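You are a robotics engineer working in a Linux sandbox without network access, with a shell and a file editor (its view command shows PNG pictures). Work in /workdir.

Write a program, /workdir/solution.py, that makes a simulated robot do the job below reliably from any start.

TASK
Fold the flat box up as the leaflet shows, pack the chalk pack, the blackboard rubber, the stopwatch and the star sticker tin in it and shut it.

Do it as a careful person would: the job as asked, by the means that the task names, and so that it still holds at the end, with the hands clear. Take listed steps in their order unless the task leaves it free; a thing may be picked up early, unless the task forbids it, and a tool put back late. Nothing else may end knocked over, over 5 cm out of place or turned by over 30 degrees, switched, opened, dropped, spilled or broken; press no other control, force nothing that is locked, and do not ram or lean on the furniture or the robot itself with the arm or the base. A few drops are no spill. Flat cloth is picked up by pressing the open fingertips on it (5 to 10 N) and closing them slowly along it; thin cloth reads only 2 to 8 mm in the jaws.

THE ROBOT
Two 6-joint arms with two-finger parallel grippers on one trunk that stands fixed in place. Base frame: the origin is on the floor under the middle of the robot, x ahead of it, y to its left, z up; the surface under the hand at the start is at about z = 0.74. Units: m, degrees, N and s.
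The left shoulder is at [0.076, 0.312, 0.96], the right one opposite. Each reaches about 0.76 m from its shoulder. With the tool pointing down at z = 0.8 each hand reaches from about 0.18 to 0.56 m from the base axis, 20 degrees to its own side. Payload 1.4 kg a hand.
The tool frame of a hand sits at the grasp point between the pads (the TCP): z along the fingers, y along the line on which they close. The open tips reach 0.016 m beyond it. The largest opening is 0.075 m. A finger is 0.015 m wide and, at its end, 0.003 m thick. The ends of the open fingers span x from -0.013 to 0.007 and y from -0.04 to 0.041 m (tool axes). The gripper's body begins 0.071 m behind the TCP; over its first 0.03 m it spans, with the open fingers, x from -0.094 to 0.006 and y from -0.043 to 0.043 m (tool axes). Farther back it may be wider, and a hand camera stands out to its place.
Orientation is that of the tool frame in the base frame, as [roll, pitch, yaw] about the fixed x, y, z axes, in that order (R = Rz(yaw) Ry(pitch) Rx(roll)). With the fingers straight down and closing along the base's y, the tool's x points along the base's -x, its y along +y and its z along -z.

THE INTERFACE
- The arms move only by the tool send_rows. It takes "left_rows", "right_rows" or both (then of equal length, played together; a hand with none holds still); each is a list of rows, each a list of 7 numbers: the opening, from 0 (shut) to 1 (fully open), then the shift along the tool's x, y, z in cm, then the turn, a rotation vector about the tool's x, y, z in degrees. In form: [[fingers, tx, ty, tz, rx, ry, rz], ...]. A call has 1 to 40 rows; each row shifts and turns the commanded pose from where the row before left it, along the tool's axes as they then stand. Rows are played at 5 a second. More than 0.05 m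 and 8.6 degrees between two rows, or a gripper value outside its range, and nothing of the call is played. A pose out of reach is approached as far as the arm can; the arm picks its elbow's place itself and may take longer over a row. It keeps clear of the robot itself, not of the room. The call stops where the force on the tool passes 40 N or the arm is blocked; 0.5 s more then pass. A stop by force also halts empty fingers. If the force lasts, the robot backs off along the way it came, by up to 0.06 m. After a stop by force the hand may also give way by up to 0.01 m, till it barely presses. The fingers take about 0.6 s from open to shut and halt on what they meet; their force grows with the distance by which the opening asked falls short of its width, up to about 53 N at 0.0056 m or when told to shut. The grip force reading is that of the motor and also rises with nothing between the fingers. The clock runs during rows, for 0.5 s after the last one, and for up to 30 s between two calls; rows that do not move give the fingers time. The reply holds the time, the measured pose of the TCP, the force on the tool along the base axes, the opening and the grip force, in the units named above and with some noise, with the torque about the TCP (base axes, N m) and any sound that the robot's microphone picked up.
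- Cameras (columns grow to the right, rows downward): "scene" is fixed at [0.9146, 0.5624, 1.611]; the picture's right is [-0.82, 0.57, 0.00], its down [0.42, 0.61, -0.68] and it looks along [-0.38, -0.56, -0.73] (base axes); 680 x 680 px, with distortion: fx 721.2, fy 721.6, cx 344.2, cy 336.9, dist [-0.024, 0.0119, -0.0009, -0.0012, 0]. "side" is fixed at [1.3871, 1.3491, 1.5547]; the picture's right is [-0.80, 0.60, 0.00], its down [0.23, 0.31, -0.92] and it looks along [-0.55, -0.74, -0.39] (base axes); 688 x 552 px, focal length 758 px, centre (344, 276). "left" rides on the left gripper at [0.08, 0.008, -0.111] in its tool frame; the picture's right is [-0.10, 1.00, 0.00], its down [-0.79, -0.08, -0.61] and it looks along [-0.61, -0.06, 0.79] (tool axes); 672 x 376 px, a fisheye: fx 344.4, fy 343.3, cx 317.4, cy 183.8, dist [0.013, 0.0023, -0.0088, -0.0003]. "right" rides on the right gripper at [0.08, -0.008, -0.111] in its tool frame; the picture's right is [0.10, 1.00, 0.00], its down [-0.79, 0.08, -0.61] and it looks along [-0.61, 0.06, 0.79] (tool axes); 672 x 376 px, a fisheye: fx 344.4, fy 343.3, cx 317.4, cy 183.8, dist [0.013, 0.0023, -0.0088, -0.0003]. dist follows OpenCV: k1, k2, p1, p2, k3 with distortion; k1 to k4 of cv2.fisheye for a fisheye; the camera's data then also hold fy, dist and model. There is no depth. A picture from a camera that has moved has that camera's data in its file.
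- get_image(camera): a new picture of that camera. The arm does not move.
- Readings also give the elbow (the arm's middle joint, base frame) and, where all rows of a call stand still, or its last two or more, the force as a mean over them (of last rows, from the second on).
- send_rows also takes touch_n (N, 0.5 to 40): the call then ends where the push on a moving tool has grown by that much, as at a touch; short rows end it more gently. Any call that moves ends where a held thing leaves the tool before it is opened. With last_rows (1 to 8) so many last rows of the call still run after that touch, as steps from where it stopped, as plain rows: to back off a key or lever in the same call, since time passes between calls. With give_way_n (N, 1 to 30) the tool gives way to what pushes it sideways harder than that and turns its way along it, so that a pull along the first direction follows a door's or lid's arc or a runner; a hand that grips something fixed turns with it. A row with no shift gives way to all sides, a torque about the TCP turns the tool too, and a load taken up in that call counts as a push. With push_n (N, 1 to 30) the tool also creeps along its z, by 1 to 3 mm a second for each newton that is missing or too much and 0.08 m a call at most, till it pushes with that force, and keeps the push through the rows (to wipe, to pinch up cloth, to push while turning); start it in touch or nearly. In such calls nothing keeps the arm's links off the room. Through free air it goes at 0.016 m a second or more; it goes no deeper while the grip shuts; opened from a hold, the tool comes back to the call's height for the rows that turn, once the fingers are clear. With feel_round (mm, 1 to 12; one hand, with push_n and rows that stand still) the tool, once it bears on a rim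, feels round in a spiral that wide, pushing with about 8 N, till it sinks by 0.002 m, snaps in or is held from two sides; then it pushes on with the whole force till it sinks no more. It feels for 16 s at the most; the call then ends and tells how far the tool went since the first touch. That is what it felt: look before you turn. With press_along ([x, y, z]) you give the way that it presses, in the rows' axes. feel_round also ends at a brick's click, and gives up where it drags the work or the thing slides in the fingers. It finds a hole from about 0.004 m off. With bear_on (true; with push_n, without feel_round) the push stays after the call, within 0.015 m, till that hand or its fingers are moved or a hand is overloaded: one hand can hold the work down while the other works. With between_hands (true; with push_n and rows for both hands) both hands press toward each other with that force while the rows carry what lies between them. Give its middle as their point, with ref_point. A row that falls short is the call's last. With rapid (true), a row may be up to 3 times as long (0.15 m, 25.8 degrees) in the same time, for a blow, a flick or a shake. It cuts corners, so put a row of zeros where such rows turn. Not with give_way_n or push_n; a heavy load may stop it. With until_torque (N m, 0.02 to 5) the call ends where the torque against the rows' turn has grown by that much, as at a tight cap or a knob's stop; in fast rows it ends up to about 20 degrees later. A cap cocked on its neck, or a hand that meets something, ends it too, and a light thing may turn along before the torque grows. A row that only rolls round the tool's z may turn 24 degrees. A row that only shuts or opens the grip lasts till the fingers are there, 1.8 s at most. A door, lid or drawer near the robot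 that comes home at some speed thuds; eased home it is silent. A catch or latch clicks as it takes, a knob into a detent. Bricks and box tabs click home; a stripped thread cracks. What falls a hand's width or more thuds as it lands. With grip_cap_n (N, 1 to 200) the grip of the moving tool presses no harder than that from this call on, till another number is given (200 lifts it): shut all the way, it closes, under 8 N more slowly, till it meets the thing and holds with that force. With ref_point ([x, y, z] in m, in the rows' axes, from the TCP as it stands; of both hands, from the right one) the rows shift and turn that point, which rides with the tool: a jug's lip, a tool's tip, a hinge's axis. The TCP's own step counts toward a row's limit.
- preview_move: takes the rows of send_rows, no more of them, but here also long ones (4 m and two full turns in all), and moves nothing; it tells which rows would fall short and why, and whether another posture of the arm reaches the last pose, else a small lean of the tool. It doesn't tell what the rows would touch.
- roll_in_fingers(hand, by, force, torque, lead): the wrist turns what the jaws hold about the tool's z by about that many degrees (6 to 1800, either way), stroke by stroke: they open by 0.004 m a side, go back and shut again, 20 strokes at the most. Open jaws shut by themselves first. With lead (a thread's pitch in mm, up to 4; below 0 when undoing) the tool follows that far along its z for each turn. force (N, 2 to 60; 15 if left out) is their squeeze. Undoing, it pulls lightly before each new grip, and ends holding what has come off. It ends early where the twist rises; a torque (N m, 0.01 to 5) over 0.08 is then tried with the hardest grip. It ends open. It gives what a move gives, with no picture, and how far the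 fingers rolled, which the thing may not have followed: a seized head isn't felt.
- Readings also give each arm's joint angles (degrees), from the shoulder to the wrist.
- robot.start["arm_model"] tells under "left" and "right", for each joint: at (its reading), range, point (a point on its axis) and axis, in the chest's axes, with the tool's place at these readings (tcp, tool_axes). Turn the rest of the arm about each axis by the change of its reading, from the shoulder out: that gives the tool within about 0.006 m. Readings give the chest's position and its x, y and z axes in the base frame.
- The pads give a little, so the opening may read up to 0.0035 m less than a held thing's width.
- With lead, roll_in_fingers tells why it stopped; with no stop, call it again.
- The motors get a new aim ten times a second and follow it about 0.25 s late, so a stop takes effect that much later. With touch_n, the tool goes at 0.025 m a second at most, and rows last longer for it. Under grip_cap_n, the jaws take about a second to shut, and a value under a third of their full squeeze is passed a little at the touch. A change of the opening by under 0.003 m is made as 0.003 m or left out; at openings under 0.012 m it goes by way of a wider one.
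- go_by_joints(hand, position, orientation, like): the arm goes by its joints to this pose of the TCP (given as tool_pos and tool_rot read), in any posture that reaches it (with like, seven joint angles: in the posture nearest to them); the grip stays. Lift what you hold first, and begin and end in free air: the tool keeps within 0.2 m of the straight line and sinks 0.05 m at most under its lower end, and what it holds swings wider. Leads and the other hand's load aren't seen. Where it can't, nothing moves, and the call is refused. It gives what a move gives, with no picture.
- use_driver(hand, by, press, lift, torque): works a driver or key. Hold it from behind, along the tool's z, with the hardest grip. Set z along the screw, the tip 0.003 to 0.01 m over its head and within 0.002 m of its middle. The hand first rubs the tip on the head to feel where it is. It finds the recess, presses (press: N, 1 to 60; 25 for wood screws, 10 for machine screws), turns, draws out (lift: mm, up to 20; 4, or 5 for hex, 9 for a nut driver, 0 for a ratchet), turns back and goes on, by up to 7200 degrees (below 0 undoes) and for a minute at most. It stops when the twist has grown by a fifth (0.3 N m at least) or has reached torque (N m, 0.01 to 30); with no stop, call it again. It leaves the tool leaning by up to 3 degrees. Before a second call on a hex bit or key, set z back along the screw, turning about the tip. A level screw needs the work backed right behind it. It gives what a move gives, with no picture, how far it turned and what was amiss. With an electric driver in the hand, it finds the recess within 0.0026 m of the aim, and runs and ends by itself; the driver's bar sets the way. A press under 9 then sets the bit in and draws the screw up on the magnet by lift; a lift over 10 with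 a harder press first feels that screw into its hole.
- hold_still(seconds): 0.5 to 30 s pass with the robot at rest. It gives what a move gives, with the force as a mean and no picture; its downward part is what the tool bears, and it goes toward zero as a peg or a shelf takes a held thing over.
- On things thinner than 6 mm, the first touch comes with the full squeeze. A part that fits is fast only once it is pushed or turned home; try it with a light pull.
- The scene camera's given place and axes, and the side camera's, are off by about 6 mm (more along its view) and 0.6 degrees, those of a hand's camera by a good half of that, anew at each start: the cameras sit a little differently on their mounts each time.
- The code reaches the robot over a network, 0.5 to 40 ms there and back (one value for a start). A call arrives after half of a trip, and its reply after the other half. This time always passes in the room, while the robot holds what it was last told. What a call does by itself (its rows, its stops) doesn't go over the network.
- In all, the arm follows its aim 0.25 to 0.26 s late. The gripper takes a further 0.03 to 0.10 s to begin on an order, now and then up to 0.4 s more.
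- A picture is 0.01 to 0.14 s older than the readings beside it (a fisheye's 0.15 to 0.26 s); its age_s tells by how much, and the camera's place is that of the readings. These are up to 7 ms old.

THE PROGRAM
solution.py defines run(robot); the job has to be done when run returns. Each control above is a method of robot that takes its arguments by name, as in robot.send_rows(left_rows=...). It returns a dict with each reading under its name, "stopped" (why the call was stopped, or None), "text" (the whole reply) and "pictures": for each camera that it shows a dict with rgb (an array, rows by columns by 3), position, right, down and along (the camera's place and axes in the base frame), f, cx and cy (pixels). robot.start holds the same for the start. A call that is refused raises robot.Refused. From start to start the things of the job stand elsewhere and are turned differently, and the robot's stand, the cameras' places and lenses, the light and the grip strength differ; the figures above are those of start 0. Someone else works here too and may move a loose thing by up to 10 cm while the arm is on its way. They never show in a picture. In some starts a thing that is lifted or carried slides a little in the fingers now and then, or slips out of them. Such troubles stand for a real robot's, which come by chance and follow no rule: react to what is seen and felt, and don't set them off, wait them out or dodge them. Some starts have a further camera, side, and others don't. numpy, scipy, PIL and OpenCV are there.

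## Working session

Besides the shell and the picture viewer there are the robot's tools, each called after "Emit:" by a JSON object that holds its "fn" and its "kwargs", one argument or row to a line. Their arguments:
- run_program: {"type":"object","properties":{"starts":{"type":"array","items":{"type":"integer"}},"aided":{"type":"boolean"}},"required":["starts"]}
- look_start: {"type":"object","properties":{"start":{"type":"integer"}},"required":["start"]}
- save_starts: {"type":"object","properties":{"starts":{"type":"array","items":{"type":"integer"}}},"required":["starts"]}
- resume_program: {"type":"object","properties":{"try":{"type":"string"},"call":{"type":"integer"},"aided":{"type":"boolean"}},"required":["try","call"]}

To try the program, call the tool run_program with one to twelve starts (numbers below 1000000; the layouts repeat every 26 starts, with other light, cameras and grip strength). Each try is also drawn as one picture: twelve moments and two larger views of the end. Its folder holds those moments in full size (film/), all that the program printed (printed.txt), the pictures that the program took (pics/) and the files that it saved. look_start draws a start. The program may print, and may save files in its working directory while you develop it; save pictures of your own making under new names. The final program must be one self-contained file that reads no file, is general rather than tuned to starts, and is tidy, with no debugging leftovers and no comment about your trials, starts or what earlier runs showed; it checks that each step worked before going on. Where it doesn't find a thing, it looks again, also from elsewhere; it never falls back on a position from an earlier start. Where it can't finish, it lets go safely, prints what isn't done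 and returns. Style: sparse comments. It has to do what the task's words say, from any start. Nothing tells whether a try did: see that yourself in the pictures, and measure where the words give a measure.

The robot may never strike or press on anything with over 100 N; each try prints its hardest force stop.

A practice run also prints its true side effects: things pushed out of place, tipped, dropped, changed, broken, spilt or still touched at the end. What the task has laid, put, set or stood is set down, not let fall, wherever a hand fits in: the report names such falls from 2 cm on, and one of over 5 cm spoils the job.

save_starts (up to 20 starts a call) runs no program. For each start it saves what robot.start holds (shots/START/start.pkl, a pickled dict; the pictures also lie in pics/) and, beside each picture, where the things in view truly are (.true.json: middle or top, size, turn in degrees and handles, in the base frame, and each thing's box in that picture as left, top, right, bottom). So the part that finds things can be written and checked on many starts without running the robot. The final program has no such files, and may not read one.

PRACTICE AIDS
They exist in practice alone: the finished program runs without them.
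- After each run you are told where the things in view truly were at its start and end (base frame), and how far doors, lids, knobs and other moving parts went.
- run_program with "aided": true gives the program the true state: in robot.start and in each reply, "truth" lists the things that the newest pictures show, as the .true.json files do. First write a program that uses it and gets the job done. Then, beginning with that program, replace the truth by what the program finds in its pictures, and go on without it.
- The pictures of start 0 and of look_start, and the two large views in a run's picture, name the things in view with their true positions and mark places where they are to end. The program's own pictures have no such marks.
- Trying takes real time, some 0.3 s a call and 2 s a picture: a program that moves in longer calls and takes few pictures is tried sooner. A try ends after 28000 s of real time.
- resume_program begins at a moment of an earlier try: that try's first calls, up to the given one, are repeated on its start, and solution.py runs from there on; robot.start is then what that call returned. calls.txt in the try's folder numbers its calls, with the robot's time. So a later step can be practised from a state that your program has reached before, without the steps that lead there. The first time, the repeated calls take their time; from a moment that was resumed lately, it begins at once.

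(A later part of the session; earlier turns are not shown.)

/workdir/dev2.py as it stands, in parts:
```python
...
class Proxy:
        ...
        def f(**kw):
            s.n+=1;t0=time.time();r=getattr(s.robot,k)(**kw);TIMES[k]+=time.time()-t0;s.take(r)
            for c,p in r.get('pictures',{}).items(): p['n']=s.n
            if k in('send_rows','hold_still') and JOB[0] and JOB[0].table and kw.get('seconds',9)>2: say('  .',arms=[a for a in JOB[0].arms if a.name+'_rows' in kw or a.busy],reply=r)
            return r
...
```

Emit:
{"fn": "run_program", "kwargs": {
  "starts": [0,1,6,10,19,24,5,9],
  "aided": true
}}

```text
start 0: the program ran to its end; ended at 1863 s after 1436 calls; force stops 0; side effects: desk box left dust is still touched; picture: runs/082_start0/film.png
truly, at the start (base frame, m): flat box middle [0.31, -0.117, 0.741], turned -134.0 degrees; chalk pack middle [0.546, 0.171, 0.754], turned 45.0 degrees; flat box inside top [0.311, -0.119, 0.743], turned -134.0 degrees; blackboard rubber middle [0.61, 0.103, 0.754], turned 38.0 degrees; stopwatch middle [0.63, 0.247, 0.753], turned 52.0 degrees; star sticker tin middle [0.692, 0.176, 0.753], turned 27.0 degrees; flat box back wall middle [0.389, -0.195, 0.741], turned to -0.0 degrees (shut 90.0, open 0.0); flat box front wall middle [0.23, -0.04, 0.741], turned to -0.0 degrees (shut 90.0, open 0.0); flat box right side middle [0.222, -0.208, 0.741], turned to 0.0 degrees (shut 90.0, open 0.0); flat box left side middle [0.398, -0.027, 0.741], turned to 0.0 degrees (shut 90.0, open 0.0); flat box wall top middle [0.21, -0.02, 0.741], turned to -0.0 degrees (shut 90.0, open 0.0); flat box right back ear middle [0.301, -0.285, 0.741], turned to 0.0 degrees (shut 90.0, open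 0.0); flat box left back ear middle [0.477, -0.105, 0.741], turned to 0.0 degrees (shut 90.0, open 0.0); flat box right front ear middle [0.141, -0.129, 0.741], turned to -0.0 degrees (shut 90.0, open 0.0); flat box inner wall middle [0.191, -0.001, 0.741], turned to -0.0 degrees (shut 90.0, open 0.0); flat box left front ear middle [0.318, 0.051, 0.741], turned to -0.0 degrees (shut 90.0, open 0.0)
truly, at the end (base frame, m): flat box middle [0.283, -0.322, 0.741], turned 4.0 degrees; chalk pack middle [0.229, -0.351, 0.753], turned 6.0 degrees; flat box inside top [0.282, -0.32, 0.743], turned 4.0 degrees; blackboard rubber middle [0.224, -0.27, 0.753], turned 5.0 degrees; stopwatch middle [0.299, -0.35, 0.752], turned 5.0 degrees; star sticker tin middle [0.295, -0.28, 0.752], turned 134.0 degrees; flat box wall top middle [0.289, -0.405, 0.791], turned to 79.2 degrees (shut 90.0, open 0.0); flat box right front ear middle [0.361, -0.4, 0.765], turned to 89.6 degrees (shut 90.0, open 0.0); flat box inner wall middle [0.289, -0.401, 0.768], turned to 99.8 degrees (shut 90.0, open 0.0); flat box front wall middle [0.289, -0.408, 0.766], turned to 89.5 degrees (shut 90.0, open 0.0); flat box right side middle [0.383, -0.314, 0.766], turned to 91.1 degrees (shut 90.0, open 0.0); flat box left front ear middle [0.217, -0.411, 0.766], turned to 89.6 degrees (shut 90.0, open 0.0); flat box left side middle [0.181, -0.33, 0.766], turned to 90.0 degrees (shut 90.0, open 0.0); flat box right back ear middle [0.35, -0.233, 0.765], turned to 89.8 degrees (shut 90.0, open 0.0); flat box right lid wing middle [0.364, -0.169, 0.843], turned to 101.3 degrees (shut 90.0, open 0.0); flat box lid flap middle [0.269, -0.151, 0.912], turned to 104.1 degrees (shut 90.0, open 0.0)
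truly, parts that move: flat box back wall turns from 90 (shut) to 0 (open) degrees: -0 at the start, -4.5 to 66.7 on the way, 18.4 at the end; flat box front wall turns from 90 (shut) to 0 (open) degrees: -0 at the start, -2.8 to 90.6 on the way, 89.5 at the end; flat box right side turns from 90 (shut) to 0 (open) degrees: 0 at the start, 0 to 154.4 on the way, 91.1 at the end; flat box left side turns from 90 (shut) to 0 (open) degrees: 0 at the start, 0 to 160.4 on the way, 90 at the end; flat box wall top turns from 90 (shut) to 0 (open) degrees: -0 at the start, -0.1 to 98.3 on the way, 79.2 at the end; flat box right back ear turns from 90 (shut) to 0 (open) degrees: 0 at the start, -57.9 to 151.7 on the way, 89.8 at the end; flat box left back ear turns from 90 (shut) to 0 (open) degrees: 0 at the start, -77.3 to 153 on the way, 87.9 at the end; flat box right front ear turns from 90 (shut) to 0 (open) degrees: -0 at the start, -57.9 to 139.8 on the way, 89.6 at the end
Stuck at: the box is out of sight. Not done: shutting it.
real s 3029 cpu 222  lb:ddd rfe:c! lfe:! fw:! bw:c t:c lw:ccc! sst:ccc!!!!!! ps:! br:s! cp:s sl:c

start 1: the program ran to its end; ended at 372 s after 395 calls; force stops 0; side effects: none; picture: runs/082_start1/film.png
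truly, at the start (base frame, m): flat box middle [0.276, -0.241, 0.741], turned -153.0 degrees; chalk pack middle [0.653, -0.048, 0.754], turned -158.0 degrees; flat box inside top [0.277, -0.242, 0.743], turned -153.0 degrees; blackboard rubber middle [0.621, 0.04, 0.754], turned -165.0 degrees; stopwatch middle [0.547, -0.086, 0.753], turned -151.0 degrees; star sticker tin middle [0.517, 0.004, 0.753], turned -176.0 degrees; flat box back wall middle [0.326, -0.341, 0.741], turned to -0.0 degrees (shut 90.0, open 0.0); flat box left side middle [0.389, -0.185, 0.741], turned to 0.0 degrees (shut 90.0, open 0.0); flat box front wall middle [0.226, -0.141, 0.741], turned to -0.0 degrees (shut 90.0, open 0.0); flat box left back ear middle [0.438, -0.284, 0.741], turned to 0.0 degrees (shut 90.0, open 0.0); flat box right side middle [0.163, -0.297, 0.741], turned to 0.0 degrees (shut 90.0, open 0.0); flat box wall top middle [0.214, -0.116, 0.741], turned to -0.0 degrees (shut 90.0, open 0.0); flat box left front ear middle [0.338, -0.084, 0.741], turned to -0.0 degrees (shut 90.0, open 0.0); flat box right back ear middle [0.213, -0.396, 0.741], turned to 0.0 degrees (shut 90.0, open 0.0); flat box inner wall middle [0.201, -0.092, 0.741], turned to -0.0 degrees (shut 90.0, open 0.0); flat box right front ear middle [0.113, -0.197, 0.741], turned to -0.0 degrees (shut 90.0, open 0.0)
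truly, at the end (base frame, m): flat box middle [0.339, -0.193, 0.742], turned -142.0 degrees; chalk pack middle [0.653, -0.047, 0.754], turned -158.0 degrees; flat box inside top [0.34, -0.194, 0.743], turned -142.0 degrees; blackboard rubber middle [0.621, 0.04, 0.754], turned -165.0 degrees; stopwatch middle [0.547, -0.086, 0.753], turned -151.0 degrees; star sticker tin middle [0.517, 0.005, 0.753], turned -176.0 degrees; flat box right lid wing middle [0.382, -0.438, 0.742], turned to 0.0 degrees (shut 90.0, open 0.0); flat box right back ear middle [0.307, -0.357, 0.742], turned to 0.0 degrees (shut 90.0, open 0.0); flat box lid middle [0.472, -0.365, 0.742], turned to -0.0 degrees (shut 90.0, open 0.0); flat box back wall middle [0.407, -0.281, 0.742], turned to -0.0 degrees (shut 90.0, open 0.0); flat box right side middle [0.239, -0.27, 0.742], turned to 0.0 degrees (shut 90.0, open 0.0); flat box lid flap middle [0.534, -0.445, 0.742], turned to 0.0 degrees (shut 90.0, open 0.0); flat box left lid wing middle [0.566, -0.296, 0.742], turned to 0.0 degrees (shut 90.0, open 0.0); leaflet middle [0.643, -0.544, 0.873], turned -132.0 degrees; flat box left back ear middle [0.507, -0.203, 0.742], turned to 0.1 degrees (shut 90.0, open 0.0); flat box right front ear middle [0.171, -0.181, 0.742], turned to 0.0 degrees (shut 90.0, open 0.0)
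truly, parts that move: flat box back wall turns from 90 (shut) to 0 (open) degrees: -0 at the start, -0 to -0 on the way, -0 at the end; flat box left side turns from 90 (shut) to 0 (open) degrees: 0 at the start, 0 to 0 on the way, -0 at the end; flat box front wall turns from 90 (shut) to 0 (open) degrees: -0 at the start, -0 to -0 on the way, 0 at the end; flat box left back ear turns from 90 (shut) to 0 (open) degrees: 0 at the start, 0 to 0.1 on the way, 0.1 at the end; flat box right side turns from 90 (shut) to 0 (open) degrees: 0 at the start, 0 to 0 on the way, 0 at the end; flat box wall top turns from 90 (shut) to 0 (open) degrees: -0 at the start, -0 to 0.1 on the way, 0.1 at the end; flat box left front ear turns from 90 (shut) to 0 (open) degrees: -0 at the start, -0 to -0 on the way, 0 at the end; flat box right back ear turns from 90 (shut) to 0 (open) degrees: 0 at the start, 0 to 0 on the way, 0 at the end
Stuck at: lifting the blank. Not done: folding its walls, folding its lid, packing it, shutting it.
real s 527 cpu 45  lb:ddddddd!!!!!

start 6: the program ran to its end; ended at 1729 s after 1237 calls; force stops 0; side effects: desk box lid is still touched; picture: runs/082_start6/film.png
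truly, at the start (base frame, m): flat box middle [0.339, -0.198, 0.741], turned -73.0 degrees; chalk pack middle [0.557, 0.215, 0.754], turned -90.0 degrees; flat box inside top [0.341, -0.198, 0.743], turned -73.0 degrees; blackboard rubber middle [0.464, 0.218, 0.754], turned -97.0 degrees; stopwatch middle [0.551, 0.102, 0.753], turned -83.0 degrees; star sticker tin middle [0.456, 0.109, 0.753], turned -108.0 degrees; flat box left side middle [0.302, -0.078, 0.741], turned to 0.0 degrees (shut 90.0, open 0.0); flat box left back ear middle [0.408, -0.045, 0.741], turned to 0.0 degrees (shut 90.0, open 0.0); flat box left front ear middle [0.194, -0.111, 0.741], turned to 0.0 degrees (shut 90.0, open 0.0); flat box back wall middle [0.445, -0.165, 0.741], turned to 0.0 degrees (shut 90.0, open 0.0); flat box front wall middle [0.233, -0.231, 0.741], turned to 0.0 degrees (shut 90.0, open 0.0); flat box wall top middle [0.206, -0.24, 0.741], turned to -0.0 degrees (shut 90.0, open 0.0); flat box inner wall middle [0.18, -0.248, 0.741], turned to -0.0 degrees (shut 90.0, open 0.0); flat box right side middle [0.376, -0.319, 0.741], turned to 0.0 degrees (shut 90.0, open 0.0); flat box left lid wing middle [0.515, -0.022, 0.741], turned to 0.0 degrees (shut 90.0, open 0.0); flat box lid middle [0.547, -0.134, 0.741], turned to 0.0 degrees (shut 90.0, open 0.0)
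truly, at the end (base frame, m): flat box middle [0.352, -0.228, 0.741], turned 66.0 degrees; chalk pack middle [0.371, -0.297, 0.753], turned -114.0 degrees; flat box inside top [0.351, -0.227, 0.743], turned 66.0 degrees; blackboard rubber middle [0.324, -0.276, 0.753], turned -114.0 degrees; stopwatch middle [0.397, -0.23, 0.752], turned 20.0 degrees; star sticker tin middle [0.353, -0.212, 0.752], turned -61.0 degrees; flat box left side middle [0.311, -0.321, 0.766], turned to 89.2 degrees (shut 90.0, open 0.0); flat box left front ear middle [0.399, -0.328, 0.766], turned to 89.6 degrees (shut 90.0, open 0.0); flat box wall top middle [0.429, -0.262, 0.791], turned to 81.3 degrees (shut 90.0, open 0.0); flat box left lid wing middle [0.179, -0.265, 0.845], turned to 69.2 degrees (shut 90.0, open 0.0); flat box inner wall middle [0.425, -0.26, 0.767], turned to 97.7 degrees (shut 90.0, open 0.0); flat box front wall middle [0.432, -0.263, 0.766], turned to 89.5 degrees (shut 90.0, open 0.0); flat box left back ear middle [0.246, -0.262, 0.766], turned to 88.6 degrees (shut 90.0, open 0.0); flat box lid flap middle [0.201, -0.161, 0.914], turned to 104.2 degrees (shut 90.0, open 0.0); flat box right front ear middle [0.458, -0.196, 0.766], turned to 89.6 degrees (shut 90.0, open 0.0); flat box lid middle [0.207, -0.164, 0.836], turned to 50.8 degrees (shut 90.0, open 0.0)
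truly, parts that move: flat box left side turns from 90 (shut) to 0 (open) degrees: 0 at the start, 0 to 160.6 on the way, 89.2 at the end; flat box left back ear turns from 90 (shut) to 0 (open) degrees: 0 at the start, -78 to 152.1 on the way, 88.6 at the end; flat box left front ear turns from 90 (shut) to 0 (open) degrees: 0 at the start, -78 to 139.9 on the way, 89.6 at the end; flat box back wall turns from 90 (shut) to 0 (open) degrees: 0 at the start, -1.5 to 56.9 on the way, 20.3 at the end; flat box front wall turns from 90 (shut) to 0 (open) degrees: 0 at the start, -3.4 to 90.7 on the way, 89.5 at the end; flat box wall top turns from 90 (shut) to 0 (open) degrees: -0 at the start, -0.1 to 98.5 on the way, 81.3 at the end; flat box inner wall turns from 90 (shut) to 0 (open) degrees: -0 at the start, -0.1 to 110.4 on the way, 97.7 at the end; flat box right side turns from 90 (shut) to 0 (open) degrees: 0 at the start, 0 to 148.3 on the way, 90.2 at the end
Stuck at: the box is out of sight. Not done: shutting it.
real s 2818 cpu 244  lb:dddd rfe:c! lfe:! lbe:c fw:c!!! bw:c t:c lw:c sl:c

start 10: the program ran to its end; ended at 1241 s after 989 calls; force stops 0; side effects: none; picture: runs/082_start10/film.png
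truly, at the start (base frame, m): flat box middle [0.467, -0.224, 0.741], turned -127.0 degrees; chalk pack middle [0.533, 0.155, 0.754], turned -134.0 degrees; flat box inside top [0.469, -0.225, 0.743], turned -127.0 degrees; blackboard rubber middle [0.468, 0.222, 0.754], turned -141.0 degrees; stopwatch middle [0.45, 0.077, 0.753], turned -127.0 degrees; star sticker tin middle [0.387, 0.148, 0.753], turned -152.0 degrees; flat box front wall middle [0.379, -0.156, 0.741], turned to -0.0 degrees (shut 90.0, open 0.0); flat box wall top middle [0.356, -0.139, 0.741], turned to -0.0 degrees (shut 90.0, open 0.0); flat box inner wall middle [0.335, -0.123, 0.741], turned to -0.0 degrees (shut 90.0, open 0.0); flat box right front ear middle [0.301, -0.256, 0.741], turned to -0.0 degrees (shut 90.0, open 0.0); flat box left front ear middle [0.454, -0.055, 0.741], turned to -0.0 degrees (shut 90.0, open 0.0); flat box right side middle [0.391, -0.324, 0.741], turned to 0.0 degrees (shut 90.0, open 0.0); flat box left side middle [0.544, -0.123, 0.741], turned to 0.0 degrees (shut 90.0, open 0.0); flat box back wall middle [0.556, -0.291, 0.741], turned to -0.0 degrees (shut 90.0, open 0.0); flat box right back ear middle [0.479, -0.391, 0.741], turned to 0.0 degrees (shut 90.0, open 0.0); flat box left back ear middle [0.632, -0.19, 0.741], turned to 0.0 degrees (shut 90.0, open 0.0)
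truly, at the end (base frame, m): flat box middle [0.381, -0.131, 0.741], turned -142.0 degrees; chalk pack middle [0.533, 0.155, 0.754], turned -134.0 degrees; flat box inside top [0.382, -0.132, 0.743], turned -142.0 degrees; blackboard rubber middle [0.468, 0.222, 0.754], turned -141.0 degrees; stopwatch middle [0.45, 0.077, 0.753], turned -127.0 degrees; star sticker tin middle [0.387, 0.148, 0.753], turned -152.0 degrees; flat box right lid wing middle [0.424, -0.377, 0.742], turned to 0.2 degrees (shut 90.0, open 0.0); flat box right back ear middle [0.371, -0.243, 0.768], turned to 91.0 degrees (shut 90.0, open 0.0); flat box right side middle [0.299, -0.194, 0.766], turned to 86.1 degrees (shut 90.0, open 0.0); flat box lid middle [0.514, -0.303, 0.742], turned to -0.8 degrees (shut 90.0, open 0.0); flat box back wall middle [0.449, -0.219, 0.742], turned to 0.6 degrees (shut 90.0, open 0.0); flat box lid flap middle [0.575, -0.384, 0.742], turned to 0.2 degrees (shut 90.0, open 0.0); flat box left back ear middle [0.491, -0.151, 0.767], turned to 90.4 degrees (shut 90.0, open 0.0); desk things tray middle [0.462, 0.155, 0.746], turned -137.0 degrees; flat box right front ear middle [0.263, -0.103, 0.768], turned to 67.0 degrees (shut 90.0, open 0.0); flat box left lid wing middle [0.607, -0.235, 0.742], turned to 1.2 degrees (shut 90.0, open 0.0)
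truly, parts that move: flat box front wall turns from 90 (shut) to 0 (open) degrees: -0 at the start, -2.4 to 51.4 on the way, 9.9 at the end; flat box wall top turns from 90 (shut) to 0 (open) degrees: -0 at the start, -0.1 to 1.1 on the way, 1.1 at the end; flat box inner wall turns from 90 (shut) to 0 (open) degrees: -0 at the start, -0 to 1.4 on the way, 0.1 at the end; flat box right front ear turns from 90 (shut) to 0 (open) degrees: -0 at the start, -54.1 to 139.4 on the way, 67 at the end; flat box left front ear turns from 90 (shut) to 0 (open) degrees: -0 at the start, -78 to 139.8 on the way, 83.4 at the end; flat box right side turns from 90 (shut) to 0 (open) degrees: 0 at the start, 0 to 153.3 on the way, 86.1 at the end; flat box left side turns from 90 (shut) to 0 (open) degrees: 0 at the start, 0 to 160.6 on the way, 88.3 at the end; flat box back wall turns from 90 (shut) to 0 (open) degrees: -0 at the start, -0.1 to 15.1 on the way, 0.6 at the end
Stuck at: locking the front wall. Not done: folding its walls, folding its lid, packing it, shutting it.
real s 1872 cpu 123  lb:ddddd! rs:c rfe:cc!! lfe:! lbe:c fw:c fw:c!!

start 19: the program ran to its end; ended at 1733 s after 1288 calls; force stops 0; side effects: none; picture: runs/082_start19/film.png
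truly, at the start (base frame, m): flat box middle [0.449, -0.06, 0.741], turned -134.0 degrees; chalk pack middle [0.662, 0.128, 0.754], turned 138.0 degrees; flat box inside top [0.451, -0.061, 0.743], turned -134.0 degrees; blackboard rubber middle [0.727, 0.195, 0.754], turned 131.0 degrees; stopwatch middle [0.582, 0.208, 0.753], turned 145.0 degrees; star sticker tin middle [0.651, 0.274, 0.753], turned 120.0 degrees; flat box right front ear middle [0.281, -0.073, 0.741], turned to -0.0 degrees (shut 90.0, open 0.0); flat box wall top middle [0.349, 0.037, 0.741], turned to -0.0 degrees (shut 90.0, open 0.0); flat box inner wall middle [0.329, 0.056, 0.741], turned to -0.0 degrees (shut 90.0, open 0.0); flat box front wall middle [0.369, 0.017, 0.741], turned to -0.0 degrees (shut 90.0, open 0.0); flat box right side middle [0.362, -0.151, 0.741], turned to 0.0 degrees (shut 90.0, open 0.0); flat box left front ear middle [0.455, 0.109, 0.741], turned to -0.0 degrees (shut 90.0, open 0.0); flat box right back ear middle [0.442, -0.227, 0.741], turned to 0.0 degrees (shut 90.0, open 0.0); flat box left side middle [0.537, 0.032, 0.741], turned to 0.0 degrees (shut 90.0, open 0.0); flat box back wall middle [0.53, -0.136, 0.741], turned to -0.0 degrees (shut 90.0, open 0.0); desk things tray middle [0.66, 0.199, 0.746], turned 135.0 degrees
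truly, at the end (base frame, m): flat box middle [0.362, -0.108, 0.741], turned -107.0 degrees; chalk pack middle [0.356, -0.07, 0.753], turned 75.0 degrees; flat box inside top [0.363, -0.109, 0.743], turned -107.0 degrees; blackboard rubber middle [0.417, -0.092, 0.753], turned 75.0 degrees; stopwatch middle [0.334, -0.163, 0.752], turned -58.0 degrees; star sticker tin middle [0.396, -0.179, 0.752], turned 41.0 degrees; flat box right side middle [0.332, -0.205, 0.766], turned to 90.0 degrees (shut 90.0, open 0.0); flat box right lid wing middle [0.335, -0.202, 0.768], turned to 87.9 degrees (shut 90.0, open 0.0); flat box right back ear middle [0.419, -0.204, 0.766], turned to 90.0 degrees (shut 90.0, open 0.0); flat box right front ear middle [0.261, -0.153, 0.766], turned to 89.6 degrees (shut 90.0, open 0.0); flat box lid middle [0.366, -0.11, 0.787], turned to 92.2 degrees (shut 90.0, open 0.0); flat box back wall middle [0.444, -0.134, 0.766], turned to 90.5 degrees (shut 90.0, open 0.0); flat box wall top middle [0.282, -0.084, 0.791], turned to 80.2 degrees (shut 90.0, open 0.0); flat box lid flap middle [0.294, -0.087, 0.763], turned to 102.9 degrees (shut 90.0, open 0.0); flat box inner wall middle [0.286, -0.085, 0.768], turned to 98.8 degrees (shut 90.0, open 0.0); flat box front wall middle [0.279, -0.083, 0.766], turned to 89.5 degrees (shut 90.0, open 0.0)
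truly, parts that move: flat box right front ear turns from 90 (shut) to 0 (open) degrees: -0 at the start, -67.8 to 140 on the way, 89.6 at the end; flat box wall top turns from 90 (shut) to 0 (open) degrees: -0 at the start, -0.1 to 98.5 on the way, 80.2 at the end; flat box inner wall turns from 90 (shut) to 0 (open) degrees: -0 at the start, -0 to 110.5 on the way, 98.8 at the end; flat box front wall turns from 90 (shut) to 0 (open) degrees: -0 at the start, -0.6 to 90.6 on the way, 89.5 at the end; flat box right side turns from 90 (shut) to 0 (open) degrees: 0 at the start, 0 to 157.5 on the way, 90 at the end; flat box left front ear turns from 90 (shut) to 0 (open) degrees: -0 at the start, -76.5 to 139.5 on the way, 89.6 at the end; flat box right back ear turns from 90 (shut) to 0 (open) degrees: 0 at the start, -67.8 to 152.3 on the way, 90 at the end; flat box left side turns from 90 (shut) to 0 (open) degrees: 0 at the start, 0 to 160.2 on the way, 90 at the end
Stuck at: shutting the lid. Not done: shutting it.
real s 2690 cpu 178  lb:d rfe:c! lfe:! lbe:c fw:c bw:c t:c lw:c br:s! cp:s sl:ccccc!!!!

start 24: the program ran to its end; ended at 661 s after 514 calls; force stops 0; side effects: none; picture: runs/082_start24/film.png
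truly, at the start (base frame, m): flat box middle [0.375, -0.258, 0.741], turned -82.0 degrees; chalk pack middle [0.381, 0.207, 0.754], turned 20.0 degrees; flat box inside top [0.377, -0.258, 0.743], turned -82.0 degrees; blackboard rubber middle [0.41, 0.119, 0.754], turned 13.0 degrees; stopwatch middle [0.489, 0.241, 0.753], turned 27.0 degrees; star sticker tin middle [0.516, 0.15, 0.753], turned 2.0 degrees; flat box left side middle [0.358, -0.133, 0.741], turned to 0.0 degrees (shut 90.0, open 0.0); flat box left front ear middle [0.246, -0.149, 0.741], turned to -0.0 degrees (shut 90.0, open 0.0); flat box left back ear middle [0.467, -0.118, 0.741], turned to 0.0 degrees (shut 90.0, open 0.0); flat box front wall middle [0.265, -0.274, 0.741], turned to -0.0 degrees (shut 90.0, open 0.0); flat box wall top middle [0.238, -0.278, 0.741], turned to -0.0 degrees (shut 90.0, open 0.0); flat box inner wall middle [0.211, -0.281, 0.741], turned to -0.0 degrees (shut 90.0, open 0.0); flat box back wall middle [0.486, -0.242, 0.741], turned to -0.0 degrees (shut 90.0, open 0.0); flat box left lid wing middle [0.577, -0.112, 0.741], turned to 0.0 degrees (shut 90.0, open 0.0); flat box right side middle [0.393, -0.383, 0.741], turned to 0.0 degrees (shut 90.0, open 0.0); flat box right front ear middle [0.282, -0.399, 0.741], turned to -0.0 degrees (shut 90.0, open 0.0)
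truly, at the end (base frame, m): flat box middle [0.374, -0.139, 0.741], turned -129.0 degrees; chalk pack middle [0.381, 0.207, 0.754], turned 20.0 degrees; flat box inside top [0.375, -0.14, 0.743], turned -129.0 degrees; blackboard rubber middle [0.41, 0.119, 0.754], turned 13.0 degrees; stopwatch middle [0.489, 0.241, 0.753], turned 27.0 degrees; star sticker tin middle [0.516, 0.15, 0.753], turned 2.0 degrees; flat box right back ear middle [0.384, -0.296, 0.767], turned to -31.5 degrees (shut 90.0, open 0.0); flat box right lid wing middle [0.472, -0.368, 0.748], turned to 0.0 degrees (shut 90.0, open 0.0); flat box right side middle [0.311, -0.217, 0.766], turned to 92.2 degrees (shut 90.0, open 0.0); flat box back wall middle [0.46, -0.209, 0.743], turned to 3.8 degrees (shut 90.0, open 0.0); flat box lid middle [0.542, -0.276, 0.748], turned to -1.7 degrees (shut 90.0, open 0.0); flat box right front ear middle [0.217, -0.161, 0.767], turned to -31.5 degrees (shut 90.0, open 0.0); desk things tray middle [0.445, 0.176, 0.746], turned 17.0 degrees; flat box lid flap middle [0.621, -0.34, 0.751], turned to -0.1 degrees (shut 90.0, open 0.0); flat box front wall middle [0.288, -0.069, 0.742], turned to 0.4 degrees (shut 90.0, open 0.0); flat box left lid wing middle [0.618, -0.188, 0.748], turned to 1.3 degrees (shut 90.0, open 0.0)
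truly, parts that move: flat box left side turns from 90 (shut) to 0 (open) degrees: 0 at the start, 0 to 54.8 on the way, 21.6 at the end; flat box left front ear turns from 90 (shut) to 0 (open) degrees: -0 at the start, -0 to 1.3 on the way, 1.3 at the end; flat box left back ear turns from 90 (shut) to 0 (open) degrees: 0 at the start, 0 to 0.4 on the way, 0.4 at the end; flat box front wall turns from 90 (shut) to 0 (open) degrees: -0 at the start, -0 to 1.4 on the way, 0.4 at the end; flat box wall top turns from 90 (shut) to 0 (open) degrees: -0 at the start, -0 to 0.1 on the way, 0 at the end; flat box inner wall turns from 90 (shut) to 0 (open) degrees: -0 at the start, -0 to -0 on the way, -0 at the end; flat box back wall turns from 90 (shut) to 0 (open) degrees: -0 at the start, -0 to 23.2 on the way, 3.8 at the end; flat box left lid wing turns from 90 (shut) to 0 (open) degrees: 0 at the start, 0 to 8.6 on the way, 1.3 at the end
Stuck at: folding up the left side. Not done: folding its walls, folding its lid, packing it, shutting it.
real s 929 cpu 94  lb:dddd ls:cccc!!!

start 5: the program ran to its end; ended at 726 s after 654 calls; force stops 0; side effects: none; picture: runs/082_start5/film.png
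truly, at the start (base frame, m): flat box middle [0.289, -0.128, 0.741], turned -140.0 degrees; chalk pack middle [0.524, 0.028, 0.754], turned 48.0 degrees; flat box inside top [0.29, -0.129, 0.743], turned -140.0 degrees; blackboard rubber middle [0.591, -0.037, 0.754], turned 41.0 degrees; stopwatch middle [0.603, 0.108, 0.753], turned 55.0 degrees; star sticker tin middle [0.669, 0.04, 0.753], turned 30.0 degrees; flat box left front ear middle [0.314, 0.039, 0.741], turned to -0.0 degrees (shut 90.0, open 0.0); flat box back wall middle [0.36, -0.214, 0.741], turned to -0.0 degrees (shut 90.0, open 0.0); flat box left side middle [0.386, -0.048, 0.741], turned to 0.0 degrees (shut 90.0, open 0.0); flat box front wall middle [0.218, -0.043, 0.741], turned to -0.0 degrees (shut 90.0, open 0.0); flat box right side middle [0.192, -0.209, 0.741], turned to 0.0 degrees (shut 90.0, open 0.0); flat box left back ear middle [0.457, -0.133, 0.741], turned to 0.0 degrees (shut 90.0, open 0.0); flat box wall top middle [0.2, -0.021, 0.741], turned to -0.0 degrees (shut 90.0, open 0.0); flat box right back ear middle [0.263, -0.294, 0.741], turned to 0.0 degrees (shut 90.0, open 0.0); flat box inner wall middle [0.183, 0.0, 0.741], turned to -0.0 degrees (shut 90.0, open 0.0); flat box right front ear middle [0.12, -0.122, 0.741], turned to -0.0 degrees (shut 90.0, open 0.0)
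truly, at the end (base frame, m): flat box middle [0.375, -0.124, 0.742], turned -144.0 degrees; chalk pack middle [0.524, 0.028, 0.754], turned 48.0 degrees; flat box inside top [0.376, -0.126, 0.743], turned -144.0 degrees; blackboard rubber middle [0.591, -0.037, 0.754], turned 41.0 degrees; stopwatch middle [0.603, 0.108, 0.753], turned 55.0 degrees; star sticker tin middle [0.669, 0.04, 0.753], turned 30.0 degrees; flat box right lid wing middle [0.409, -0.371, 0.747], turned to -0.0 degrees (shut 90.0, open 0.0); flat box right back ear middle [0.35, -0.277, 0.766], turned to -13.2 degrees (shut 90.0, open 0.0); flat box lid middle [0.501, -0.301, 0.747], turned to -2.1 degrees (shut 90.0, open 0.0); flat box lid flap middle [0.56, -0.383, 0.749], turned to -0.0 degrees (shut 90.0, open 0.0); flat box back wall middle [0.439, -0.215, 0.743], turned to 3.6 degrees (shut 90.0, open 0.0); flat box right side middle [0.291, -0.184, 0.766], turned to 87.0 degrees (shut 90.0, open 0.0); flat box left lid wing middle [0.597, -0.236, 0.747], turned to 1.3 degrees (shut 90.0, open 0.0); flat box left back ear middle [0.531, -0.139, 0.768], turned to -43.5 degrees (shut 90.0, open 0.0); flat box right front ear middle [0.222, -0.096, 0.766], turned to -10.2 degrees (shut 90.0, open 0.0); flat box left side middle [0.455, -0.066, 0.766], turned to 95.4 degrees (shut 90.0, open 0.0)
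truly, parts that move: flat box left front ear turns from 90 (shut) to 0 (open) degrees: -0 at the start, -76.3 to 0.2 on the way, -43.3 at the end; flat box back wall turns from 90 (shut) to 0 (open) degrees: -0 at the start, -0 to 21.9 on the way, 3.6 at the end; flat box left side turns from 90 (shut) to 0 (open) degrees: 0 at the start, 0 to 160.1 on the way, 95.4 at the end; flat box front wall turns from 90 (shut) to 0 (open) degrees: -0 at the start, -0.1 to 1 on the way, -0.1 at the end; flat box right side turns from 90 (shut) to 0 (open) degrees: 0 at the start, 0 to 146.7 on the way, 87 at the end; flat box left back ear turns from 90 (shut) to 0 (open) degrees: 0 at the start, -76.3 to 0.4 on the way, -43.5 at the end; flat box wall top turns from 90 (shut) to 0 (open) degrees: -0 at the start, -0 to 0.1 on the way, -0 at the end; flat box right back ear turns from 90 (shut) to 0 (open) degrees: 0 at the start, -27.9 to 0 on the way, -13.2 at the end
Stuck at: folding in the right front ear. Not done: folding its walls, folding its lid, packing it, shutting it.
real s 1008 cpu 97  lb:ddd ls:c rfe:cccccc!!!!!

start 9: the program ran to its end; ended at 1816 s after 1432 calls; force stops 0; side effects: none; picture: runs/082_start9/film.png
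truly, at the start (base frame, m): flat box middle [0.369, -0.242, 0.741], turned -133.0 degrees; chalk pack middle [0.542, 0.071, 0.754], turned 49.0 degrees; flat box inside top [0.371, -0.243, 0.743], turned -133.0 degrees; blackboard rubber middle [0.611, 0.008, 0.754], turned 42.0 degrees; stopwatch middle [0.62, 0.154, 0.753], turned 56.0 degrees; star sticker tin middle [0.687, 0.087, 0.753], turned 31.0 degrees; flat box front wall middle [0.288, -0.166, 0.741], turned to -0.0 degrees (shut 90.0, open 0.0); flat box wall top middle [0.267, -0.147, 0.741], turned to -0.0 degrees (shut 90.0, open 0.0); flat box inner wall middle [0.247, -0.129, 0.741], turned to -0.0 degrees (shut 90.0, open 0.0); flat box right front ear middle [0.201, -0.258, 0.741], turned to -0.0 degrees (shut 90.0, open 0.0); flat box left front ear middle [0.372, -0.073, 0.741], turned to -0.0 degrees (shut 90.0, open 0.0); flat box right side middle [0.284, -0.335, 0.741], turned to 0.0 degrees (shut 90.0, open 0.0); flat box left side middle [0.455, -0.149, 0.741], turned to 0.0 degrees (shut 90.0, open 0.0); flat box back wall middle [0.451, -0.317, 0.741], turned to -0.0 degrees (shut 90.0, open 0.0); flat box right back ear middle [0.365, -0.409, 0.741], turned to 0.0 degrees (shut 90.0, open 0.0); flat box left back ear middle [0.536, -0.224, 0.741], turned to 0.0 degrees (shut 90.0, open 0.0)
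truly, at the end (base frame, m): flat box middle [0.355, -0.174, 0.741], turned -92.0 degrees; chalk pack middle [0.542, 0.071, 0.754], turned 49.0 degrees; flat box inside top [0.356, -0.174, 0.743], turned -92.0 degrees; blackboard rubber middle [0.611, 0.008, 0.754], turned 42.0 degrees; stopwatch middle [0.62, 0.154, 0.753], turned 56.0 degrees; star sticker tin middle [0.687, 0.087, 0.753], turned 31.0 degrees; flat box right side middle [0.352, -0.276, 0.766], turned to 89.8 degrees (shut 90.0, open 0.0); flat box right back ear middle [0.436, -0.251, 0.766], turned to 89.7 degrees (shut 90.0, open 0.0); flat box right front ear middle [0.269, -0.244, 0.766], turned to 89.6 degrees (shut 90.0, open 0.0); flat box right lid wing middle [0.534, -0.281, 0.821], turned to 75.8 degrees (shut 90.0, open 0.0); flat box wall top middle [0.271, -0.172, 0.791], turned to 80.4 degrees (shut 90.0, open 0.0); flat box inner wall middle [0.275, -0.172, 0.768], turned to 98.6 degrees (shut 90.0, open 0.0); flat box front wall middle [0.268, -0.172, 0.766], turned to 89.5 degrees (shut 90.0, open 0.0); flat box back wall middle [0.466, -0.177, 0.745], turned to 8.2 degrees (shut 90.0, open 0.0); flat box lid middle [0.548, -0.18, 0.806], turned to 36.4 degrees (shut 90.0, open 0.0); flat box lid flap middle [0.589, -0.181, 0.875], turned to 100.0 degrees (shut 90.0, open 0.0)
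truly, parts that move: flat box front wall turns from 90 (shut) to 0 (open) degrees: -0 at the start, -3.4 to 90.6 on the way, 89.5 at the end; flat box wall top turns from 90 (shut) to 0 (open) degrees: -0 at the start, -2.2 to 98.6 on the way, 80.4 at the end; flat box inner wall turns from 90 (shut) to 0 (open) degrees: -0 at the start, -0.4 to 110 on the way, 98.6 at the end; flat box right front ear turns from 90 (shut) to 0 (open) degrees: -0 at the start, -30.2 to 139.3 on the way, 89.6 at the end; flat box left front ear turns from 90 (shut) to 0 (open) degrees: -0 at the start, -76.6 to 138.4 on the way, 89.6 at the end; flat box right side turns from 90 (shut) to 0 (open) degrees: 0 at the start, 0 to 147.2 on the way, 89.8 at the end; flat box left side turns from 90 (shut) to 0 (open) degrees: 0 at the start, 0 to 160.2 on the way, 90.1 at the end; flat box back wall turns from 90 (shut) to 0 (open) degrees: -0 at the start, -0 to 41.7 on the way, 8.2 at the end
Stuck at: folding in the left wing. Not done: folding its lid, packing it, shutting it.
real s 2760 cpu 195  lb:d ls:c rfe:ccc!!! lfe:! lbe:c fw:! bw:c t:ccccccc ct:ccccccc!! lw:ccccccc!!!
```

```bash
cd /workdir; cat > f.sh <<'EOF'
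#!/bin/bash
# f.sh RUN 'from-regex' N : filtered moves;  f.sh RUN : outline only
F=/workdir/runs/$1/moves.txt
if [ -z "$2" ]; then grep -v -E '^  \. |^    (left|right) |^    (star|stop|black|chalk)[a-z ]+ 0\.' $F | cut -c1-${W:-170}
else sed -n "/$2/,\$p" $F | head -${3:-40} | sed -E 's/ (LB|RB|F|I|Lw|Rw)=(8[6-9]|9[0-9])//g; s/ T[0-9]+//' | cut -c1-${W:-170}; fi
EOF
chmod +x f.sh; ./f.sh 082_start19 | sed -n '/back wall/,$p'
```

```text
folding up the back wall at (391,-138,217)
  look v3 s0.69 #556 t825 d(9,0)-1
  look v3 s0.82 #586 t863 d(9,1)-1 B=44/-0? lid=5/7
folding in the right wing at (387,-118,234)
  look v5 s0.85 #629 t944 d(11,2)-1 I=94/90 B=44/42 lid=2/5? Rw=75/75
folding in the tuck at (387,-117,234)
  look v3 s0.83 #648 t970 d(8,5)-1 I=96/90
  look v3 s0.82 #683 t1034 d(7,5)-1 B=38/36 lid=5/7 tk=80/79
creasing the tuck at (364,-100,207)
  look v5 s0.82 #730 t1117 d(6,4)-1 I=97/90 B=38/36 lid=5/7 tk=107/104?
folding in the left wing at (364,-101,207)
  look v3 s0.80 #749 t1139 d(7,-4)-1 I=97/90
  look v5 s0.79 #794 t1226 d(11,-6)-1 B=37/36 lid=4/5 Lw=72/69
packing the star sticker tin at (349,-96,276)
    star sticker tin 16 28
  look v3 s0.80 #830 t1262 d(8,-4)-1 I=96/90
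packing the stopwatch at (348,-100,276)
    stopwatch 14 0
  look v3 s0.82 #866 t1298 d(8,-5)-1 I=97/90
packing the blackboard rubber at (349,-100,276)
    tray 36 -93 -26 16
  look v2 s0.80 #904 t1329 d(9,-4)-1 I=97/90
    blackboard rubber 12 28
  look v3 s0.85 #942 t1359 d(9,-4)-1 I=96/90
packing the chalk pack at (348,-98,276)
    chalk pack 13 28
  look v3 s0.84 #978 t1391 d(9,-3)-1 I=96/90
    tray 34 86 27 -17
shutting the lid at (347,-99,276)
  look v3 s0.75 #1032 t1434 d(11,-2)-1 Ls=94/90 LF=93/90 I=95/90
  look v3 s0.81 #1051 t1449 d(11,0)-0 Ls=95/90 LF=94/90 I=95/90
  look v3 s0.77 #1062 t1455 d(10,-1)-1 Ls=94/90 LF=94/90 I=95/90
  look v3 s0.73 #1079 t1468 d(10,0)-1 Ls=94/90 LF=94/90 I=95/90
  look v3 s0.76 #1098 t1483 d(11,-1)-0 Ls=94/90 Rs=86/90 LF=94/90 I=95/90
  look v3 s0.81 #1118 t1510 d(12,-3)-1 Lw=75/69
    stopped in row 6 (right hand): the held thing left the tool; the commanded pose is now the measured one
  look v3 s0.62 #1143 t1540 d(11,-4)-2 Ls=94/90 LF=94/90 B=90/73 lid=90/25 tk=58/102 Lw=87/69 Rw=88/75
  look v3 s0.64 #1152 t1552 d(12,-3)-1 I=96/90 lid=90/41 tk=58/102 Lw=86/69 Rw=88/75
    the box has moved
  look v3 s0.60 #1161 t1558 d(20,-4)-1 Ls=95/90 LF=94/90 lid=90/30 tk=57/102 Lw=85/69 Rw=88/75
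  look v4 s0.63 #1181 t1576 d(11,-4)-1 Ls=94/90 LF=94/90 I=98/90 B=89/42 Lw=85/69
    the box has moved
  look v2 s0.65 #1188 t1581 d(10,-2)-1 Ls=94/90 LF=95/90 I=98/90 B=89/42 lid=94/19 Lw=86/69
  look v4 s0.81 #1223 t1641 d(9,-1)-1 LF=95/90 I=98/90 B=40/42? lid=23/19? tk=98/102? Lw=74/69? Rw=73/75
  look v2 s0.73 #1240 t1666 d(13,-1)-1 LF=96/90 I=97/90
  look v3 s0.50 #1276 t1716 d(13,-3)-1 LF=96/90 B=92/90 lid=88/92 tk=67/103? Lw=87/88 Rw=88/88
Stuck at: shutting the lid. Not done: shutting it.
real s 2690 cpu 178  lb:d rfe:c! lfe:! lbe:c fw:c bw:c t:c lw:c br:s! cp:s sl:ccccc!!!!
```

```bash
cd /workdir && ./f.sh 082_start6 'shutting the lid' 34; echo; ./f.sh 082_start6 | sed -n '/back wall/,/packing the star/p'; echo;  ./f.sh 082_start0 'shutting the lid' 30 | tail -18
```

```text
shutting the lid at (352,-105,273)
  . #1138 d(-7,-3)+1 |l (-81,-80,86) F(6,4,0) w36
  . #1140 d(-7,-3)+1 |r (324,-33,205) F(0,0,0) w58
  . #1144 d(-7,-3)+1 |l (-81,-81,24) F(1,0,3) w36
  . #1146 d(-7,-2)+1 |l (-83,-82,23) F(-1,0,2) w9
  . #1148 d(-2,-5)+2 |l (-81,-84,22) F(3,1,8) w8
  . #1150 d(-2,-5)+2 |l (-81,-82,78) F(1,1,-2) w30
  look v3 s0.74 #1155 t1536 d(-3,-6)+2/90
  . #1157 d(-3,-6)+1 Rw=75 |l (-197,-88,204) F(3,6,2) w30
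  . #1159 d(-3,-6)+1 Rw=75 |l (-151,219,119) F(1,2,1) w0
  . #1161 d(-3,-6)+1 Rw=75 |r (137,266,123) F(2,-9,-1) w72
  look v3 s0.80 #1168 t1550 d(-3,-4)+1
  . #1170 d(-3,-4)+1 |l (-150,224,119) F(0,-4,1) w0
  . #1172 d(-3,-4)+1 |r (138,268,123) F(1,-7,-1) w72
  . #1174 d(5,-15)+8 B=57 lid=64 tk=102 |l (-89,-41,92) F(-1,3,3) w0 |r (68,-4,113) F(5,3,14) w72
  . #1176 d(-1,-21)+7 B=54 lid=60 |r (41,69,116) F(8,-2,2) w73
  . #1178 d(21,-37)+19 B=47 lid=65 Lw=70 |l (-165,-39,104) F(1,-1,-3) w0 |r (45,71,113) F(1,-3,3) w72
  . #1180 d(164,-40)+75 B=25 lid=54 tk=101 Lw=69 |r (57,59,111) F(4,-4,3) w40
  . #1182 d(164,-40)+76 B=-0 lid=80 Lw=69 |r (53,60,88) F(-1,4,17) w40
  . #1184 d(164,-40)+76 B=-0 lid=80 Lw=69 |r (53,60,87) F(-2,5,20) w40
  . #1186 d(164,-40)+76 B=-0 lid=80 Lw=69 |r (54,61,87) F(0,5,24) w40
  . #1188 d(164,-40)+76 B=-0 lid=80 Lw=69 |r (54,61,86) F(1,0,28) w40
  . #1190 d(164,-40)+76 B=-0 lid=80 Lw=69 |r (56,59,83) F(0,2,30) w40
  . #1191 d(164,-40)+76 B=-0 lid=80 Lw=69
  . #1193 d(153,-30)+76 B=31 lid=49 Lw=69 |r (50,64,122) F(1,-1,-4) w40
  . #1200 d(152,-30)+76 tilt2 B=31 lid=49 Lw=69 |l (-357,-107,203) F(-2,5,2) w0
  . #1202 d(242,142)+118 tilt35 B=30 lid=60 Lw=69 |r (156,82,201) F(-4,3,1) w40
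  . #1205 d(271,15)+96 tilt14 B=-2 lid=95 tk=116 Lw=105 Rw=113 |r (157,40,136) F(4,15,10) w40
  . #1209 d(269,11)+95 tilt13 B=0 tk=116 Lw=108 Rw=113 |l (-65,-131,173) F(-3,-4,-1) w0
  . #1213 d(269,9)+95 tilt13 B=0 tk=117 Lw=108 Rw=113 |l (-197,-83,203) F(2,4,2) w0
  . #1215 d(196,25)+98 tilt46 B=17 lid=41 tk=117 Lw=106 Rw=113 |r (41,-40,215) F(6,20,17) w40
  . #1219 d(246,144)+118 tilt35 B=31 lid=57 tk=104 Lw=69 |r (158,84,202) F(0,-2,-1) w40
  . #1221 d(246,144)+118 tilt35 B=31 lid=57 tk=104 Lw=69 |l (-55,-118,122) F(-1,-1,1) w0
  . #1225 d(247,146)+118 tilt35 B=31 lid=57 tk=104 Lw=69 |l (-195,-82,203) F(0,-1,-3) w0

folding up the back wall at (388,-136,218)
  look v3 s0.74 #764 t997 d(-3,-7)+1
  look v3 s0.77 #794 t1035 d(-3,-6)+1 B=43/1? lid=3/4
folding in the right wing at (380,-120,234)
  look v3 s0.77 #829 t1101 d(-1,-6)+2 I=94/90 B=42/41 lid=2/4 Rw=76/75
folding in the tuck at (378,-117,234)
  look v3 s0.76 #848 t1124 d(2,-7)+2 I=94/90
  look v4 s0.73 #887 t1194 d(1,-7)+1 B=33/32 lid=0/3 tk=78/80
creasing the tuck at (357,-93,208)
  look v3 s0.69 #930 t1265 d(1,-6)+1 B=34/33 lid=4/4 tk=104/104
folding in the left wing at (354,-89,208)
  look v3 s0.72 #949 t1293 d(-5,-3)+1 F=93/90 I=94/90
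  look v5 s0.82 #992 t1374 d(-5,-2)+1 B=28/28 lid=4/5 Lw=70/69
packing the star sticker tin at (350,-103,273)

  . #1375 d(-8,4)+5 lid=47 tk=104 |r (39,70,120) F(7,-3,2) w72
  . #1377 d(13,-14)+17 B=67 lid=46 tk=104 Lw=69 |l (-160,-38,106) F(1,2,-1) w0 |r (45,66,120) F(0,-4,4) w73
  . #1379 d(144,-39)+73 B=30 lid=54 tk=105 Lw=69 Rw=113 |r (50,52,118) F(3,-5,4) w38
  . #1381 d(144,-39)+73 B=-0 lid=86 tk=105 Lw=69 Rw=114 |r (45,54,91) F(0,8,16) w38
  . #1383 d(144,-39)+73 B=-0 lid=86 tk=105 Lw=69 Rw=114 |r (46,54,90) F(-1,5,19) w38
  . #1385 d(144,-39)+73 B=-0 lid=86 tk=105 Lw=69 Rw=114 |r (46,54,89) F(0,4,22) w38
  . #1387 d(144,-39)+73 B=-0 lid=86 tk=105 Lw=69 Rw=114 |r (46,53,88) F(0,4,25) w38
  . #1389 d(144,-39)+73 B=-0 lid=86 tk=105 Lw=69 Rw=114 |r (46,53,87) F(0,5,30) w38
  . #1390 d(144,-39)+73 B=-0 lid=86 tk=105 Lw=69 Rw=114
  . #1392 d(144,-38)+74 B=30 lid=54 tk=105 Lw=69 Rw=114 |r (48,51,120) F(1,-2,-3) w38
  . #1399 d(144,-37)+74 B=31 lid=54 tk=105 Lw=69 Rw=114 |l (-372,-38,205) F(1,3,-1) w0
  . #1401 d(253,91)+105 tilt39 B=24 lid=69 tk=105 Lw=69 Rw=114 |r (160,32,203) F(-4,3,4) w38
  . #1404 d(143,77)-179 tilt18 B=36 lid=54 tk=105 Lw=69 Rw=114 |r (123,-37,186) F(1,2,0) w38
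  . #1408 d(275,114)+111 tilt40 B=16 lid=71 tk=105 Lw=69 Rw=114 |r (172,40,201) F(-2,2,1) w38
  . #1410 d(276,115)+111 tilt40 B=16 lid=71 tk=105 Lw=69 Rw=115 |l (-33,-136,169) F(-4,-2,-1) w0
  . #1414 d(291,102)+102 tilt38 B=-0 lid=79 tk=108 Lw=69 Rw=128 |r (154,44,177) F(-1,5,30) w38
  . #1418 d(290,102)+103 tilt38 B=-0 lid=78 tk=109 Lw=69 Rw=129 |l (-11,-84,162) F(-8,-8,-2) w0
  . #1422 d(251,4)+97 tilt26 B=3 tk=127 Lw=83 Rw=172 |r (117,-24,169) F(2,3,2) w35
```

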